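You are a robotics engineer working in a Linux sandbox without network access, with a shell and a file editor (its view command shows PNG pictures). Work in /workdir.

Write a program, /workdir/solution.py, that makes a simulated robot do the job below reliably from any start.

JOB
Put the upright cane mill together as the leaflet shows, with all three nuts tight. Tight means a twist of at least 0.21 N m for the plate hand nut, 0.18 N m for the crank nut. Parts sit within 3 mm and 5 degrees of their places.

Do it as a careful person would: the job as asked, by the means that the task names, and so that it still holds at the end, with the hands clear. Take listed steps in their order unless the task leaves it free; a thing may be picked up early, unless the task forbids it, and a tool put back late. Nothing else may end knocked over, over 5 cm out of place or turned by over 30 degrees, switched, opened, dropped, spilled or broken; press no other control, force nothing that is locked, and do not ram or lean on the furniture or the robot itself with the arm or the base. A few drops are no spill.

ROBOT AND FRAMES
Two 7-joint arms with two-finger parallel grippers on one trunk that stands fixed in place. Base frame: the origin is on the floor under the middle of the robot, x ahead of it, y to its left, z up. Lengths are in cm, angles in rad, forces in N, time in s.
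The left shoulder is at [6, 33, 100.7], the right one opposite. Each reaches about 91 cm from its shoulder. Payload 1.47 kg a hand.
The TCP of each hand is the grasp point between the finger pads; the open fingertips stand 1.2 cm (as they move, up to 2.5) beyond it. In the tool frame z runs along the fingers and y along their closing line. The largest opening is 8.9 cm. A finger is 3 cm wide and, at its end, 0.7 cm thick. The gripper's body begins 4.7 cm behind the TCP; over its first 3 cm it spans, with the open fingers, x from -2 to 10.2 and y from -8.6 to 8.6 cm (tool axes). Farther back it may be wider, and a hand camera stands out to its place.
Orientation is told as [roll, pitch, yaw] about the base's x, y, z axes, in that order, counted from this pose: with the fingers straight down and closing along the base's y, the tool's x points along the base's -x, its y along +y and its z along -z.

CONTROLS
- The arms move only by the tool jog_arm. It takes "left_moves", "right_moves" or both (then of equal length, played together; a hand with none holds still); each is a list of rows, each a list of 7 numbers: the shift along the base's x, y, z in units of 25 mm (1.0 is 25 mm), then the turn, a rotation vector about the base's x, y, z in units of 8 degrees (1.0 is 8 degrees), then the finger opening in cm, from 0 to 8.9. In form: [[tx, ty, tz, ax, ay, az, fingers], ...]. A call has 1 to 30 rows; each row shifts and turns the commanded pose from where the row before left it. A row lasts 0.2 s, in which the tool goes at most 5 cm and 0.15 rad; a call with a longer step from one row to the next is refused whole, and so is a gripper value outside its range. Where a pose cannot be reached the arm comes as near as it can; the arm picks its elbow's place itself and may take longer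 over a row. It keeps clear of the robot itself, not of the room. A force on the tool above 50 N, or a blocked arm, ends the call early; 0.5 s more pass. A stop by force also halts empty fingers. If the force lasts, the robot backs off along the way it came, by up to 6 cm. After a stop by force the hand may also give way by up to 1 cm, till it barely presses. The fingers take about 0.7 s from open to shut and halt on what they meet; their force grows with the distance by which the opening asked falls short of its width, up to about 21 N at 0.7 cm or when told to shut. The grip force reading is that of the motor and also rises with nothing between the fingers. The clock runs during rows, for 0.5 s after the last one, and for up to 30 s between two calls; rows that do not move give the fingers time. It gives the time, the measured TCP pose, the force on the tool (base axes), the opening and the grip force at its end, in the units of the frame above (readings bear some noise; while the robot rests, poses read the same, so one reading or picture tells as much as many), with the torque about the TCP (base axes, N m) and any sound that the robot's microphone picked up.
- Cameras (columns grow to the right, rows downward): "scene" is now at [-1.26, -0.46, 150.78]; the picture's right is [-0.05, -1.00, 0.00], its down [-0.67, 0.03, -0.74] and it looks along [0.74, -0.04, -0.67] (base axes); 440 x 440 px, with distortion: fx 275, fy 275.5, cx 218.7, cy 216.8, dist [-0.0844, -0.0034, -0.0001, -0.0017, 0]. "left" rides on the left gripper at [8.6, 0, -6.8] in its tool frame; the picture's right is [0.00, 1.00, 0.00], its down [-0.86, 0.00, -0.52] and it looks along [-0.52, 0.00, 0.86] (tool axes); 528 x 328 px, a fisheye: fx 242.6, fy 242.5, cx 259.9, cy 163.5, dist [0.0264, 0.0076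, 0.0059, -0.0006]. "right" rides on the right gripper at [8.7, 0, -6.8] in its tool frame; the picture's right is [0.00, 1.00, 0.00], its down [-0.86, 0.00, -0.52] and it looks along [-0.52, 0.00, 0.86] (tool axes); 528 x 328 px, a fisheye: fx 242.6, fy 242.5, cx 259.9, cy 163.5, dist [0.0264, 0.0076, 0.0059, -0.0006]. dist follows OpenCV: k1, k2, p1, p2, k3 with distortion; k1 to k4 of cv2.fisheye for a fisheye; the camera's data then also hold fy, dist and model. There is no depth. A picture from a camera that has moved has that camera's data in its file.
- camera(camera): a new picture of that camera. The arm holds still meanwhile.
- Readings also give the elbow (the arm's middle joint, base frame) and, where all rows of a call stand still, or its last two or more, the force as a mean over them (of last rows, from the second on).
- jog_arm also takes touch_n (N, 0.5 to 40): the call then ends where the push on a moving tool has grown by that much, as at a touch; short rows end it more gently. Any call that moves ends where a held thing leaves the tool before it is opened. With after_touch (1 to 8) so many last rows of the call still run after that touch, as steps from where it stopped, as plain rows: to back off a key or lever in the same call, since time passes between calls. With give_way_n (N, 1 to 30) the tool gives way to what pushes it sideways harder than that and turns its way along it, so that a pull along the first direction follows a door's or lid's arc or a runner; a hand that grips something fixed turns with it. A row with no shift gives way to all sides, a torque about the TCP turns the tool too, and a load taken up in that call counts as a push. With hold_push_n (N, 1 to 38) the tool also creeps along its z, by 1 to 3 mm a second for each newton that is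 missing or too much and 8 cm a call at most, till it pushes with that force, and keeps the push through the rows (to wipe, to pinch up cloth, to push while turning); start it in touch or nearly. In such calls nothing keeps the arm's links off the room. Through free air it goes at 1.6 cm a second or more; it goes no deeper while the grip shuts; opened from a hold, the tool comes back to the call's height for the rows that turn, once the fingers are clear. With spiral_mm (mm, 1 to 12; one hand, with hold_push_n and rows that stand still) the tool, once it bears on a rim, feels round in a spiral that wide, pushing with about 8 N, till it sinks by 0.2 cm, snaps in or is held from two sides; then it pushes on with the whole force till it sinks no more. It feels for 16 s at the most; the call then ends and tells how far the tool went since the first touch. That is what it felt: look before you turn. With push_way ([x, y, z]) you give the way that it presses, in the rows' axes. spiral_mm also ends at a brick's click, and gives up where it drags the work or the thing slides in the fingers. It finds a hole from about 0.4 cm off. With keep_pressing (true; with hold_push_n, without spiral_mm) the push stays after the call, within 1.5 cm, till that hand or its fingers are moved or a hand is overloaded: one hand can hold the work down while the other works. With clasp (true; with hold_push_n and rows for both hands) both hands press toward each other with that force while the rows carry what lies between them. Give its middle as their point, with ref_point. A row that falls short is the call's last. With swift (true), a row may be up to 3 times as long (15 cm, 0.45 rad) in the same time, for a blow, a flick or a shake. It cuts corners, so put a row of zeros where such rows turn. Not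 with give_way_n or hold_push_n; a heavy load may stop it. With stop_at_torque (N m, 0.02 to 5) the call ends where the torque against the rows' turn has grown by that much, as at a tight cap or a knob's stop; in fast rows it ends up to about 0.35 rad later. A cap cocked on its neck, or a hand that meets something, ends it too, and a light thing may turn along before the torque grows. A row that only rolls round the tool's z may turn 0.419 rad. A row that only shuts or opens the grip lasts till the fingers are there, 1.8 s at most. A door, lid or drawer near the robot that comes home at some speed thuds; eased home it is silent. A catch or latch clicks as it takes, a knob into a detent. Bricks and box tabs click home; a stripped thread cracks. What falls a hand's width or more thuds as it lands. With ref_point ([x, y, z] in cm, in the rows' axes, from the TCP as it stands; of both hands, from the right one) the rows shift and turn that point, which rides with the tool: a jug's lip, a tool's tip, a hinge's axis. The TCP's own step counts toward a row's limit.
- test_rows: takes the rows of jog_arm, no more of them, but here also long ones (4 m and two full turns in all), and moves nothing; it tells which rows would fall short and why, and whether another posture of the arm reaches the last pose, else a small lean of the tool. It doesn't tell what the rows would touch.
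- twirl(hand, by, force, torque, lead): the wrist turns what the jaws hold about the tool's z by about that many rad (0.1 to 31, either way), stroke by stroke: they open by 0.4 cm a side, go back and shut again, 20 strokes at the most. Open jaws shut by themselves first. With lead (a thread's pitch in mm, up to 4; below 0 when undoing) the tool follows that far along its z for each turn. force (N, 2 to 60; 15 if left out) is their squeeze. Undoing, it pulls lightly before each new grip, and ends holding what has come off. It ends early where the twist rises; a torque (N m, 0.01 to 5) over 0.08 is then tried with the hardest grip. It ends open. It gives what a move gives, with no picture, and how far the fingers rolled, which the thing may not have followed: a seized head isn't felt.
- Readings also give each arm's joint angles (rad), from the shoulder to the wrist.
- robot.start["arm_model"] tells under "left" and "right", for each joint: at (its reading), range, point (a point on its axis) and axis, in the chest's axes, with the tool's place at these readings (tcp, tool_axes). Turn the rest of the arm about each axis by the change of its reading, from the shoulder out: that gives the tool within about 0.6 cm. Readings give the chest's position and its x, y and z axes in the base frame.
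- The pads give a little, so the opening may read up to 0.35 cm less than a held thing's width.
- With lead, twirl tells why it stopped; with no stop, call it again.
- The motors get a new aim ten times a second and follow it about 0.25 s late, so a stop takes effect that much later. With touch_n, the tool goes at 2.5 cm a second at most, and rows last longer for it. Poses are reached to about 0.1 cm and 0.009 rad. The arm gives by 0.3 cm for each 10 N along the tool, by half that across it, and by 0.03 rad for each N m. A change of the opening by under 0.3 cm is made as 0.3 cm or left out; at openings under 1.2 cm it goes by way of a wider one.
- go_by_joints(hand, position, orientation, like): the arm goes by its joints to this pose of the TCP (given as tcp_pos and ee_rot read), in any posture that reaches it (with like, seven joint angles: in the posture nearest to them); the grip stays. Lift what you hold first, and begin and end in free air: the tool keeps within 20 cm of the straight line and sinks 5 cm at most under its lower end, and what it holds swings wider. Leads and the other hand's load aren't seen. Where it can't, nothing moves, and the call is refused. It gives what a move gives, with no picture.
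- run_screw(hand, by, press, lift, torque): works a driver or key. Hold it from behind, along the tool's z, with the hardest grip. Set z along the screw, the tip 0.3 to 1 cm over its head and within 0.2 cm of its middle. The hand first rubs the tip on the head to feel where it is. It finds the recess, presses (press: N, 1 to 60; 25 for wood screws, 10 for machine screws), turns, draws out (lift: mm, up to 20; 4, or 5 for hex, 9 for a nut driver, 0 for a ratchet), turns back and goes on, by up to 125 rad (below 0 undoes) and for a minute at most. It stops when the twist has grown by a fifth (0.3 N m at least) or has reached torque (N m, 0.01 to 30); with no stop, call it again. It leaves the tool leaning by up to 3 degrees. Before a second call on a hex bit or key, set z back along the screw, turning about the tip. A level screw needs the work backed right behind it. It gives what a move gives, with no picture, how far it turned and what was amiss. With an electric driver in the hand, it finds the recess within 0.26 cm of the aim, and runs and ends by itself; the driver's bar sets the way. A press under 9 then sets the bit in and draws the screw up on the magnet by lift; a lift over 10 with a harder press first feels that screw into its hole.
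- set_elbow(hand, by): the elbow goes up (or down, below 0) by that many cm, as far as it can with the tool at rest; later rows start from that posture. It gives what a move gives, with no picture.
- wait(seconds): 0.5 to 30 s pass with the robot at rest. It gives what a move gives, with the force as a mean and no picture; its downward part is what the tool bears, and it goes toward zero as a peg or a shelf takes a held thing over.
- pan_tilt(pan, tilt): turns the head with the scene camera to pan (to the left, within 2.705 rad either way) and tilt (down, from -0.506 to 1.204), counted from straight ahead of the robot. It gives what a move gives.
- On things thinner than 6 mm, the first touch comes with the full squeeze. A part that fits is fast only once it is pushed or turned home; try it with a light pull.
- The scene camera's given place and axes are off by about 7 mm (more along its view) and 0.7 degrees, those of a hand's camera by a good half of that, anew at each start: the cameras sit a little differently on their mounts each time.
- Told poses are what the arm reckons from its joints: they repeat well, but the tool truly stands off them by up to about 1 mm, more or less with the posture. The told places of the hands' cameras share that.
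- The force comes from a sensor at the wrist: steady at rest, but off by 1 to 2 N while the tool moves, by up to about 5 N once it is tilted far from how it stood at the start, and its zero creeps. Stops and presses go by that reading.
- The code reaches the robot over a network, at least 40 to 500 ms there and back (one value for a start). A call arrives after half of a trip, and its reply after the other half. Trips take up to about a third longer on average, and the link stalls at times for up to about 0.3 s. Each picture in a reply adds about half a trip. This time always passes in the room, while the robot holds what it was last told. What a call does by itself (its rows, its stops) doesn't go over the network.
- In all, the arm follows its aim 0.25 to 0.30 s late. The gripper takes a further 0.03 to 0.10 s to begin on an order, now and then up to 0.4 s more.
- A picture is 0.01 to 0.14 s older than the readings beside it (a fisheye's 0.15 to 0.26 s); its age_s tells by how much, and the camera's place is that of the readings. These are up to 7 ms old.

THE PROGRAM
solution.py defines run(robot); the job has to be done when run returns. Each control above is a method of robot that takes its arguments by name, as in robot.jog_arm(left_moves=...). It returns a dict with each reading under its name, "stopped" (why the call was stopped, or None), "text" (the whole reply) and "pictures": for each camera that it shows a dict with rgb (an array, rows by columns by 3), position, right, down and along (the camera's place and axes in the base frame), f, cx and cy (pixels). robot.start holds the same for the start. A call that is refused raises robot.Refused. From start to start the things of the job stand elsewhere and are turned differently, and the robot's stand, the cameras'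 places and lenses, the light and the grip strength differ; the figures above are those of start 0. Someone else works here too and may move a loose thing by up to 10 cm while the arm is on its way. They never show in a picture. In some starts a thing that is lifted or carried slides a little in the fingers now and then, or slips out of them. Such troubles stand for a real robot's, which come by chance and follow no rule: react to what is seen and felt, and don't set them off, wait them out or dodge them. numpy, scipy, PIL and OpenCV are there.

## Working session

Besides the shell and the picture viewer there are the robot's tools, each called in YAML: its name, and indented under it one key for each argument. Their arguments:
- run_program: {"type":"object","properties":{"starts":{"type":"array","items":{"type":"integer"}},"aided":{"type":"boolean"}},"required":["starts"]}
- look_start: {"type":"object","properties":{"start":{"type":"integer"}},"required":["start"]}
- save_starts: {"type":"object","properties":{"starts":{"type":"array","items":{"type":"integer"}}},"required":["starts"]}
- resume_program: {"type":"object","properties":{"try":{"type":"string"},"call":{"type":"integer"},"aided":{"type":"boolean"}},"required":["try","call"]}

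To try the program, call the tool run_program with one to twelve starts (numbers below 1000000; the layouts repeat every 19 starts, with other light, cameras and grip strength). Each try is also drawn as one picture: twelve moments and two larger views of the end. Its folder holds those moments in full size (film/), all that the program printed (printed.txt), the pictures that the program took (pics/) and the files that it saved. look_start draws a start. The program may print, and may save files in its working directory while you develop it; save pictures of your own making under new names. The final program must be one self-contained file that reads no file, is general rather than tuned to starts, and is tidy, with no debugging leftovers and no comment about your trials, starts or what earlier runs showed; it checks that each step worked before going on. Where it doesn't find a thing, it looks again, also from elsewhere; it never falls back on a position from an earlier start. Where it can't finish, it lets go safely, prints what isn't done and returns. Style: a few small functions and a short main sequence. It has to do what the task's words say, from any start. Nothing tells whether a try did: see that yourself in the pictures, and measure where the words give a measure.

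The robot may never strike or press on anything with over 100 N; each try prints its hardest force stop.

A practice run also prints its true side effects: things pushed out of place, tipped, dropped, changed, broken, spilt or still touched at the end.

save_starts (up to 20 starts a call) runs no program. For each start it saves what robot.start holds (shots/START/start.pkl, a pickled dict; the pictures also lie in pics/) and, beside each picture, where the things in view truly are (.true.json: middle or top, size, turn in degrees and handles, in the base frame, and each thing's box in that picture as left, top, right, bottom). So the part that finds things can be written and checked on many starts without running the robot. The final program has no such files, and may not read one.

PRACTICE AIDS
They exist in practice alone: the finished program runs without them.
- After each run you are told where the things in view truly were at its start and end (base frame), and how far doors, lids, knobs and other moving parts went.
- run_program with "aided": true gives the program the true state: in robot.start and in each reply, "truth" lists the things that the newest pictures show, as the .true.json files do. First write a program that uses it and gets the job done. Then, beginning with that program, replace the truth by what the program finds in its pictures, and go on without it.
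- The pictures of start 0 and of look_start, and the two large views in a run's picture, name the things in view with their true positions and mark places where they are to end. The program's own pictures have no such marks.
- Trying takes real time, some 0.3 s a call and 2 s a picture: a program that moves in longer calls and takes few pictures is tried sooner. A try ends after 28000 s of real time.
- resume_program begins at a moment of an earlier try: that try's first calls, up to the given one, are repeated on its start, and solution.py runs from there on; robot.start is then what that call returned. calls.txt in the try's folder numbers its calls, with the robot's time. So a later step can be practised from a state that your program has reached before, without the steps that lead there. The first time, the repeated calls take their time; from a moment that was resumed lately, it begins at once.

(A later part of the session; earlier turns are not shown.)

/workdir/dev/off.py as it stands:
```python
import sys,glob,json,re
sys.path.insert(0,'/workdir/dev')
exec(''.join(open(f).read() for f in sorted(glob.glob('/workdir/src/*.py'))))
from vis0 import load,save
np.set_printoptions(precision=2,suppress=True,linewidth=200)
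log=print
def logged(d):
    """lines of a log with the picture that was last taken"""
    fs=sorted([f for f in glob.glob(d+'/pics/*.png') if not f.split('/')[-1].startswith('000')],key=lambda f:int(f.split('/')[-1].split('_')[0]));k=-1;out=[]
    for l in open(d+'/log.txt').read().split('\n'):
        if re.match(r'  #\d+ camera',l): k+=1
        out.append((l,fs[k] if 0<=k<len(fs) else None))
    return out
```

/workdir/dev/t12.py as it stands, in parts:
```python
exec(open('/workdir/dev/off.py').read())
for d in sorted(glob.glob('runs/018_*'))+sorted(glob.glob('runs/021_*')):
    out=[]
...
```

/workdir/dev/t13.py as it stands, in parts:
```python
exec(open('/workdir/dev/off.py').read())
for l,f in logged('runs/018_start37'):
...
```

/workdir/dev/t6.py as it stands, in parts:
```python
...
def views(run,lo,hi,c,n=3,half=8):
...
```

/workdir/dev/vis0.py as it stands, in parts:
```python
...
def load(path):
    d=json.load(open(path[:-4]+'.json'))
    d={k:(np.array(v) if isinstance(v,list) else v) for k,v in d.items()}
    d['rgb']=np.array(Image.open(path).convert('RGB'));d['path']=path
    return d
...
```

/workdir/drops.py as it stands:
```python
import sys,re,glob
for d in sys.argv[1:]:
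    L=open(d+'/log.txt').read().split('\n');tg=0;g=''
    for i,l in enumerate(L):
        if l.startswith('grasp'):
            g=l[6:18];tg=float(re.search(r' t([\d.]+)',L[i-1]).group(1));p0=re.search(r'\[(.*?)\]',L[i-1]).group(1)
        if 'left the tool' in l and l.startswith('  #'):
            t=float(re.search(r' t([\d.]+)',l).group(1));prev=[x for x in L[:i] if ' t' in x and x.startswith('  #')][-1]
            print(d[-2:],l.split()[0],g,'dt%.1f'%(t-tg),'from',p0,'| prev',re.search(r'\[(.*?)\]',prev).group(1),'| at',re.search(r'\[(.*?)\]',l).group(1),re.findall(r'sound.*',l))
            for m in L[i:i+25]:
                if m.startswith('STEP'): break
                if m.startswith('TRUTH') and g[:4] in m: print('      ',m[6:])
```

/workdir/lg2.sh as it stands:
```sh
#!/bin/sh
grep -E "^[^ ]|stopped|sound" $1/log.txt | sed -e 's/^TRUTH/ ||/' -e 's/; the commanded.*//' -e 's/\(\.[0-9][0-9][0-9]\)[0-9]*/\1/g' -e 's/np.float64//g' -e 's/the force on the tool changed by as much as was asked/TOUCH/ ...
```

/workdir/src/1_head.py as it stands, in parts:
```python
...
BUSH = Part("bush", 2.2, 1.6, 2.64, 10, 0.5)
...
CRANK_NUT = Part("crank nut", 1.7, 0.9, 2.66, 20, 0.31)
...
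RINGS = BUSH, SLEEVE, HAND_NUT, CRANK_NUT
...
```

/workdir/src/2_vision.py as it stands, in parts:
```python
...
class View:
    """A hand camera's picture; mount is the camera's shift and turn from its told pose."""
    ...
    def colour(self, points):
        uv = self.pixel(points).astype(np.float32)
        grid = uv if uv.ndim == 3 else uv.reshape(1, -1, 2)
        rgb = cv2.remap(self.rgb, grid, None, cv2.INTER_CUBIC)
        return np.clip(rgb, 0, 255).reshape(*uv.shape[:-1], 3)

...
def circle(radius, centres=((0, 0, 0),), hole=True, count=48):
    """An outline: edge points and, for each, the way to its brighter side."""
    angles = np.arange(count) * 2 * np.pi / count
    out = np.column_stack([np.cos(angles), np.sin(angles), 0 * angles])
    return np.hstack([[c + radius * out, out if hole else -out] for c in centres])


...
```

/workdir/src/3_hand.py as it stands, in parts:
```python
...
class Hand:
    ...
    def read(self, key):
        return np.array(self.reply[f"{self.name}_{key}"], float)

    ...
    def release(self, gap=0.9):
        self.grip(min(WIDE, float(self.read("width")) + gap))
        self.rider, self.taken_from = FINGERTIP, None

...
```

```bash
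cd /workdir && ./lg2.sh runs/025_start41 210 | awk '/STEP spacer sleeve 0/{p=1} /STEP top plate/{p=0} p' | sed 's/ T\[[^]]*\]//'; ./lg2.sh runs/025_start41 210 | awk '/STEP crank 0/{p=1} p' | sed 's/ T\[[^]]*\]//' | grep -v "^sits crank nut" | head -60
```

```text
STEP spacer sleeve 0 420
survey 1 bbbcknnss
grasp spacer sleeve [ 73.13 -43.17  74.  ] 0.0 [-2.13  0.    8.21]
  #437 jog r t885.7 [67.56 4.68 98.54] [0.002 0.347 -2.791] F[0.3 0.3 0.5] w0.0 g22.3  heard: thud @6 the held thing left the tool
TROUBLE @6 the held thing left the tool
STEP spacer sleeve 1 437
sits spacer sleeve 0.46 [70.08  4.83 85.4   0.07]
sits spacer sleeve 0.42 [70.08  4.83 85.4   0.07]
sits spacer sleeve 0.33 [70.08  4.83 85.4   0.07]
hints [(0.76, [67.0, 11.0, 75.0, 60.0]), (0.68, [69.0, 10.0, 75.0, 72.0]), (0.57, [69.0, 11.0, 75.0, 66.0]), (0.57, [69.0, 11.0, 75.0, 66.0])]
near [67.36 11.25 75.1  60.  ] [(0.68, [68.2, 9.6, 75.1, 66.0]), (0.5, [51.5, -4.6, 75.1, 102.0])] || spacer sleeve [67.5, 10.0, 78.2] -18.0 103 [75.9, 80.5]
shift [68.19  9.55 74.6 ] 46.0 20 -1.843
  #484 jog r t981.9 [68.06 10.07 82.68] [0.054 0.324 -2.273] F[0.7 2.1 0.5] w3.6 g0.0  stops so far: 1, the hardest at 55 N @3 the force on the tool passed its limit at 55 N (the readings are
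TROUBLE @3 the force on the tool passed its limit at 55 N (the readings are from after the stop)
STEP spacer sleeve 2 484
sits spacer sleeve 0.46 [70.08  4.83 85.4   0.07]
sits spacer sleeve 0.5 [70.08  4.83 85.4   0.07]
sits spacer sleeve 0.29 [70.08  4.83 85.4   0.07]
hints [(0.76, [67.0, 11.0, 75.0, 60.0]), (0.69, [69.0, 10.0, 75.0, 72.0]), (0.58, [69.0, 10.0, 75.0, 72.0]), (0.58, [69.0, 10.0, 75.0, 72.0])]
near [67.32 11.17 75.1  60.  ] [(0.68, [68.2, 9.7, 75.1, 66.0])] || spacer sleeve [67.5, 10.0, 78.2] -18.0 103 [75.9, 80.5]
shift [68.23  9.7  74.6 ] 46.0 20 -1.653
  #531 jog r t1075.2 [68.03 10.15 82.62] [0.058 0.335 -2.272] F[2.0 2.1 -0.3] w3.55 g0.1  stops so far: 2, the hardest at 55 N @3 the force on the tool passed its limit at 53 N (the readings 
TROUBLE @3 the force on the tool passed its limit at 53 N (the readings are from after the stop)
STEP spacer sleeve 3 531
sits spacer sleeve 0.38 [70.08  4.83 85.4   0.07]
sits spacer sleeve 0.33 [70.08  4.83 85.4   0.07]
sits spacer sleeve 0.29 [70.08  4.83 85.4   0.07]
hints [(0.77, [67.0, 11.0, 75.0, 60.0]), (0.69, [69.0, 10.0, 75.0, 72.0]), (0.56, [69.0, 11.0, 75.0, 66.0]), (0.52, [65.0, -34.0, 75.0, 36.0])]
near [67.4  11.34 75.1  60.  ] [(0.69, [68.2, 9.6, 75.1, 66.0]), (0.51, [51.5, -4.6, 75.1, 102.0])] || spacer sleeve [67.5, 10.0, 78.2] -18.0 103 [75.9, 80.5]
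shift [68.16  9.59 74.6 ] 46.0 20 -1.514
  #577 jog r t1168.0 [67.56 9.1 85.4] [0.004 0.344 -2.337] F[-0.1 0.1 1.0] w3.6 g0.0  stops so far: 3, the hardest at 55 N @8 the force on the tool passed its limit at 50 N (the readings are f
TROUBLE @8 the force on the tool passed its limit at 50 N (the readings are from after the stop)
STEP spacer sleeve 4 577
sits spacer sleeve 0.46 [70.08  4.83 85.4   0.07]
sits spacer sleeve 0.38 [70.08  4.83 85.4   0.07]
sits spacer sleeve 0.25 [70.08  4.83 85.4   0.07]
hints [(0.76, [67.0, 11.0, 75.0, 60.0]), (0.7, [69.0, 10.0, 75.0, 72.0]), (0.55, [69.0, 11.0, 75.0, 66.0]), (0.52, [65.0, -34.0, 75.0, 36.0])]
near [67.31 11.3  75.1  60.  ] [(0.69, [68.2, 9.6, 75.1, 66.0])] || spacer sleeve [67.5, 10.0, 78.2] -18.0 103 [75.9, 80.5]
shift [68.23  9.59 74.6 ] 46.0 20 -1.616
  #623 jog r t1257.4 [67.72 9.02 85.65] [-0.002 0.349 -2.337] F[-0.1 0.0 0.7] w3.55 g0.1  stops so far: 4, the hardest at 55 N @8 the force on the tool passed its limit at 50 N (the readings a
TROUBLE @8 the force on the tool passed its limit at 50 N (the readings are from after the stop)
STEP spacer sleeve 5 623
sits spacer sleeve 0.62 [70.08  4.83 85.4   0.07]
STEP spacer sleeve 0 628
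survey 1 bbbcknns
grasp spacer sleeve [ 56.18 -44.16  74.  ] 0.0 [-2.1   0.    8.27]
held spacer sleeve [ 70.12 -10.75  97.92] [-0.09  0.07] -0.0 0.01 1.0 || spacer sleeve [70.1, -10.7, 94.0] -47.0 0 [90.0, 98.0]
  #648 jog r t1302.3 [69.3 -11.08 94.75] [0.002 0.347 -2.791] F[-0.3 -0.1 0.0] w2.04 g27.6 {'touch_n': 3} stops so far: 4, the hardest at 55 N @23 TOUCH
touch [-0.01  0.    6.56]
touch [-0.02 -0.05 -0.09]
sits spacer sleeve 0.58 [ 70.1  -10.81  85.4    0.07] || spacer sleeve [70.0, -10.8, 81.4] -53.0 0 [77.4, 85.4]
sits spacer sleeve 0.79 [ 70.1  -10.81  85.4    0.07] || spacer sleeve [70.0, -10.8, 81.4] -53.0 0 [77.4, 85.4]
STEP crank 0 1114
survey 1 ck
grasp crank [ 75.27 -26.99  74.  ] 0.0 [-1.66  0.    5.21]
  #1129 jog r t2410.1 [66.01 -41.15 79.32] [0.002 0.525 -1.373] F[-0.3 0.3 0.6] w2.31 g27.8 {'touch_n': 3} stops so far: 4, the hardest at 55 N @30 TOUCH
survey 1 ck
closer crank [ 57.95 -39.83  75.2   -0.49] -0.01 1.0
grasp crank [ 57.95 -39.83  74.  ] -0.489 [-2.87 -0.01  2.33]
held crank [70.65 -3.01 94.43] [-0.12  0.02] 1.0 -0.02 0.73 || mill crank [74.4, -3.0, 96.0] 0.0 0 [93.3, 98.7]
  #1150 jog r t2455.0 [72.55 -2.95 91.94] [0.0 0.349 -3.14] F[-1.1 0.5 0.4] w2.36 g28.3 {'touch_n': 3} stops so far: 4, the hardest at 55 N @28 TOUCH
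crank [-0.05  0.05 -0.02]
sits crank 1 [70.69 -2.91 90.   -4.12] || mill crank [74.6, -3.3, 91.3] -4.0 4 [88.3, 94.3]
STEP crank 0 1155
sits crank 1 [70.69 -2.91 90.   -4.2 ] || mill crank [74.6, -3.3, 91.3] -4.0 4 [88.3, 94.3]
grasp crank [70.69 -2.99 88.8 ] -4.204 [-3.72 -0.02  1.85]
sits crank 1 [70.64 -2.99 90.   83.12] || mill crank [71.2, 0.9, 91.3] 82.0 4 [88.2, 94.3]
STEP crank nut 0 1168
survey 1 k
grasp crank nut [ 63.39 -30.62  74.  ] 0.0 [-0.29  0.    3.39]
  #1181 jog r t2508.5 [62.51 -30.65 80.82] [-0.002 0.347 3.14] F[-0.6 0.8 -0.1] w0.0 g20.4  stops so far: 4, the hardest at 55 N @7 the held thing left the tool
TROUBLE @7 the held thing left the tool
STEP crank nut 1 1181
hints [(0.8, [62.0, -28.0, 75.0, 114.0]), (0.8, [62.0, -28.0, 75.0, 120.0]), (0.8, [62.0, -28.0, 75.0, 114.0]), (0.8, [62.0, -28.0, 75.0, 114.0])]
near [ 62.27 -28.43  75.3  114.  ] [(0.75, [62.3, -28.4, 75.3, 114.0])]
shift [ 62.31 -28.37  74.6 ] -66.0 0 1.335
grasp crank nut [ 62.31 -28.37  74.  ] -66.0 [0.   0.   3.08]
  #1230 jog r t2614.8 [62.36 -28.34 81.41] [-0.004 0.004 1.991] F[-0.6 0.5 0.0] w0.0 g22.6  stops so far: 4, the hardest at 55 N @7 the held thing left the tool
TROUBLE @7 the held thing left the tool
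STEP crank nut 2 1230
hints [(0.74, [62.0, -29.0, 75.0, 114.0]), (0.74, [62.0, -29.0, 75.0, 126.0]), (0.7, [62.0, -30.0, 75.0, 60.0]), (0.62, [72.0, 1.0, 88.0, 174.0])]
near [ 61.88 -29.36  75.3  114.  ] [(0.72, [61.8, -29.5, 75.3, 90.0]), (0.72, [61.9, -29.5, 75.3, 90.0])]
shift [ 61.82 -29.18  74.6 ] 90.0 0 0.826
grasp crank nut [ 61.82 -29.48  74.  ] 90.0 [-0.28  0.    3.06]
  #1281 jog r t2724.5 [55.42 1.08 77.02] [0.002 -0.002 -0.351] F[-0.5 0.9 0.1] w2.87 g28.6 {'touch_n': 3} stops so far: 4, the hardest at 55 N @26 TOUCH
near [ 55.69   0.99  74.   160.  ] [(0.69, [56.0, 1.1, 75.3, 60.0])]
shift [55.83  0.79 74.6 ] 60.0 0 0.719
grasp crank nut [55.98  1.05 74.  ] 60.0 [ 0.32 -0.    3.11]
  #1296 jog r t2769.7 [55.97 0.92 76.96] [-0.002 0.0 -0.354] F[-0.5 0.7 -0.5] w2.52 g27.6 {'touch_n': 3} stops so far: 4, the hardest at 55 N @28 TOUCH
near [ 55.69   0.99  74.   160.  ] []
survey 7 k
TROUBLE the crank nut is no longer where it was 1331
STEP crank nut 3 1331
hints [(0.73, [56.0, 1.0, 75.0, 264.0]), (0.73, [56.0, 1.0, 75.0, 264.0]), (0.72, [56.0, 1.0, 75.0, 246.0]), (0.69, [56.0, 1.0, 75.0, 336.0])]
near [ 56.08   0.92  75.3  264.  ] []
near [ 72.28  -1.08  87.7  174.  ] []
near [ 73.68   4.32  87.7  222.  ] []
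TROUBLE no crank nut is to be seen 1414
STEP crank nut 4 1414
hints [(0.62, [72.0, -0.0, 88.0, 174.0]), (0.57, [74.0, 4.0, 88.0, 222.0])]
near [ 72.4  -0.1  87.7 174. ] []
near [ 73.7   4.3  87.7 222. ] []
TROUBLE no crank nut is to be seen 1490
STEP crank nut 5 1490
hints [(0.74, [56.0, 1.0, 75.0, 276.0]), (0.71, [56.0, 1.0, 75.0, 270.0]), (0.69, [56.0, 1.0, 75.0, 156.0])]
near [ 56.     0.84  75.3  276.  ] []
TROUBLE no crank nut is to be seen 1560
STEP crank nut 6 1560
hints [(0.6, [72.0, 0.0, 88.0, 174.0]), (0.56, [74.0, 4.0, 88.0, 222.0]), (0.56, [74.0, 4.0, 88.0, 222.0])]
near [ 72.47   0.16  87.7  174.  ] []
near [ 73.87   4.16  87.7  222.  ] []
TROUBLE no crank nut is to be seen 1636
```

```bash
cd /workdir
cat > dev/t14.py <<'EOF'
exec(open('/workdir/dev/off.py').read())
from collections import defaultdict
R=defaultdict(list)
for d in sorted(glob.glob('runs/025_*'))+sorted(glob.glob('runs/021_*')):
    L=logged(d);cal=[eval(l[l.rindex('['):]) for l,f in L if l.startswith('cal ')];retry=False
    for l,f in L:
        if l.startswith('STEP'): retry=True
        if l.startswith(('touch','crank','wrench','grasp crank')): retry=False
        m=re.match(r'sits (.*?) ([\d.]+) (\[.*?\]|None)',l)
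        if m:
            r=[r for r in RINGS if r.name==m[1]]
            if not r: R[m[1],not retry].append(m[2]);continue
            r=r[0];v=View(load(f),np.array(cal[0][4:]));face=np.array(m[3][1:-1].split(),float)
            rgb=v.colour(face[:3]+circle(r.bore/2+r.width/4)[0]);red,green,blue=rgb.T
            ok=((blue<.75*green)&(red>.85*green)&(red<1.7*green)) if r in(BUSH,CRANK_NUT) else rgb.min(1)>.7*rgb.max(1)-4
            R[m[1],not retry].append('%d/%d'%(float(m[2])*9.9,ok.mean()*9.9))
from collections import Counter
for k in sorted(R): print(k,' '.join(f'{a}x{n}' if n>1 else a for a,n in sorted(Counter(R[k]).items())))
EOF
python3 dev/t14.py; python3 drops.py runs/025* | cut -c1-200; for s in 37 41; do ./lg2.sh runs/025_start$s 170 | awk '/STEP roller 0/{p=1} /STEP spacer/{p=0} p' | grep -E "STEP|TROUBLE|hints|near|shift|grasp|touch"| grep -v "#" | cut -c1-150; done
```

```text
('bush', False) 0/0x70 1/0x2
('bush', True) 7/8x2 8/8 9/8x2 9/9x34
('cane guide', True) 1.0x6
('crank', False) 1
('crank', True) 1x2
('crank nut', False) 1/0 2/0x10 3/0x7 4/0x6
('plate hand nut', False) 1/2 4/0 5/3
('plate hand nut', True) 6/9 7/9 9/9x7
('roller', False) 0.12 0.13x2 0.14x2 0.15x3 0.17x2 0.19x3 0.2 0.23
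('roller', True) 0.86x2 0.9x2 0.92x2 0.93x3 0.94x2 0.95x2 0.96 0.98 0.99x2 1.0
('spacer sleeve', False) 2/0x3 3/0 3/2x3 4/1 4/2x4 6/2
('spacer sleeve', True) 3/9 5/9x2 6/9x5 7/9x5 8/9
('top plate', False) 0.18x2 0.32
('top plate', True) 0.5 0.54x2 0.64 0.69 0.72x2 0.75x2
29 #450 plate hand n dt1.7 from 69.76 -24.03 77.31 | prev 69.76 -24.03 77.31 | at 69.67 -24.03 80.81 []
35 #117 bush [ 54.89 dt6.0 from 54.47 -35.51 78.06 | prev 57.22 -35.48 81.62 | at 57.28 -15.79 81.65 []
37 #93 bush [ 54.39 dt7.6 from 53.97 -15.08 78.1 | prev 57.14 -6.79 81.64 | at 57.19 -6.81 83.59 []
37 #376 bush [ 52.62 dt5.8 from 52.39 -22.28 78.02 | prev 57.29 -22.34 81.46 | at 57.24 -12.22 81.46 []
37 #529 roller [70.9 dt12.1 from 70.15 37.49 85.94 | prev 56.78 -2.96 90.12 | at 56.75 -2.95 97.28 []
37 #636 roller [70.9 dt1.8 from 70.12 29.05 85.95 | prev 70.12 29.05 85.95 | at 70.08 29.04 89.11 []
37 #699 roller [70.9 dt9.3 from 70.13 29.05 85.95 | prev 56.8 29.07 90.15 | at 56.79 -1.5 90.18 []
40 #92 bush [ 59.73 dt5.2 from 59.34 -13.98 78.34 | prev 57.18 -14.01 81.93 | at 57.22 -6.79 81.9 []
41 #217 roller [71.0 dt8.8 from 70.19 28.99 85.92 | prev 56.85 29.02 90.15 | at 56.9 -2.97 90.13 []
41 #437 spacer sleev dt14.0 from 72.29 -43.12 82.44 | prev 56.95 4.58 98.5 | at 67.56 4.68 98.54 []
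41 #758 bush [ 74.85 dt7.2 from 74.52 -32.73 78.02 | prev 57.4 -32.75 81.51 | at 57.68 -8.57 81.57 []
41 #1181 crank nut [  dt1.9 from 62.52 -30.6 77.28 | prev 62.52 -30.6 77.28 | at 62.51 -30.65 80.82 []
41 #1230 crank nut [  dt2.0 from 62.3 -28.36 77.08 | prev 62.3 -28.36 77.08 | at 62.36 -28.34 81.41 []
STEP roller 0 508
grasp roller [70.97 37.57 74.33] 0.0 [-3.2   0.02 11.19]
TROUBLE @5 the held thing left the tool
STEP roller 1 529
hints []
grasp roller [57.51 -3.04 74.33] 0.0 [-3.14 -0.02 11.21]
touch [ 0.06 -0.03  0.34]
STEP roller 0 614
grasp roller [70.97 29.06 74.33] 0.0 [-3.18  0.02 11.21]
TROUBLE @7 the held thing left the tool
STEP roller 1 636
hints []
grasp roller [70.95 29.05 74.33] 0.0 [-3.21  0.02 11.2 ]
TROUBLE @12 the held thing left the tool
STEP roller 2 699
hints [(0.89, [56.0, -0.0, 76.0, 252.0]), (0.82, [56.0, -0.0, 76.0, 252.0]), (0.75, [57.0, 1.0, 76.0, 252.0]), (0.53, [56.0, -1.0, 76.0, 72.0])]
near [ 56.11  -0.37  76.23 252.  ] [(0.83, [56.5, -0.2, 76.2, 252.0])] || side roller [56.1, -1.0, 76.5] -38.0 85 [72.9, 80.1]
shift [56.52 -0.17 75.33] 72.0 0 0.824
grasp roller [56.52 -0.17 74.03] 72.0 [ 0.02 -0.    3.78]
near [  55.6     1.03   74.03 -160.  ] [(0.82, [55.8, 1.0, 76.2, 198.0])] || side roller [54.7, 0.8, 76.5] -91.0 85 [72.9, 80.2]
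grasp roller [60.44  2.54 75.89] -162.0 [-3.46  0.01  4.83]
touch [0.07 0.03 1.41]
touch [ 0.17 -0.02 -0.43]
near [  55.6     1.03   74.03 -160.  ] []
grasp roller [70.91 29.11 74.33] 0.0 [-3.23 -0.02 11.17]
touch [ 0.06  0.06 -0.01]
STEP roller 0 818
grasp roller [70.97 20.54 74.33] 0.0 [-3.23  0.02 11.23]
touch [ 0.04 -0.07 -0.03]
STEP roller 0 162
grasp roller [71.02 37.49 74.35] 0.0 [-3.17  0.   11.21]
touch [0.02 0.06 0.01]
STEP roller 0 192
grasp roller [71.01 28.99 74.35] 0.0 [-3.16  0.   11.16]
TROUBLE @12 the held thing left the tool
STEP roller 1 217
hints [(0.9, [57.0, -5.0, 76.0, 264.0]), (0.84, [57.0, -5.0, 76.0, 264.0]), (0.8, [57.0, -4.0, 76.0, 264.0])]
near [ 57.2   -4.53  76.25 264.  ] [(0.83, [57.4, -4.5, 76.2, 264.0])] || side roller [57.2, -5.2, 76.5] -150.0 85 [73.1, 79.9]
shift [57.27 -5.9  75.35] 64.0 0 1.34
TROUBLE the roller is not between the fingers 265
STEP roller 2 265
hints [(0.87, [58.0, -4.0, 76.0, 252.0]), (0.86, [57.0, -5.0, 76.0, 252.0]), (0.79, [58.0, -4.0, 76.0, 252.0])]
near [ 57.76  -4.34  76.25 252.  ] [(0.84, [57.8, -4.2, 76.2, 252.0])] || side roller [57.4, -4.8, 76.5] 171.0 85 [72.4, 80.6]
shift [57.3  -5.54 75.35] -108.0 0 0.719
grasp roller [57.75 -4.17 74.05] -108.0 [-1.5 -0.   3.8]
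near [  55.63    0.97   74.05 -160.  ] [(0.82, [55.7, 0.8, 76.2, 198.0])] || side roller [54.6, 0.6, 76.5] 119.0 85 [72.5, 80.6]
grasp roller [60.38  2.36 75.91] -162.0 [-3.49  0.01  4.87]
touch [0.03 0.01 0.97]
touch [ 0.16  0.06 -0.58]
near [  55.63    0.97   74.05 -160.  ] []
grasp roller [70.95 29.07 74.35] 0.0 [-3.21  0.02 11.21]
touch [0.04 0.01 0.06]
STEP roller 0 384
grasp roller [71.   20.51 74.35] 0.0 [-3.2  -0.02 11.18]
touch [ 0.04 -0.05  0.01]
```

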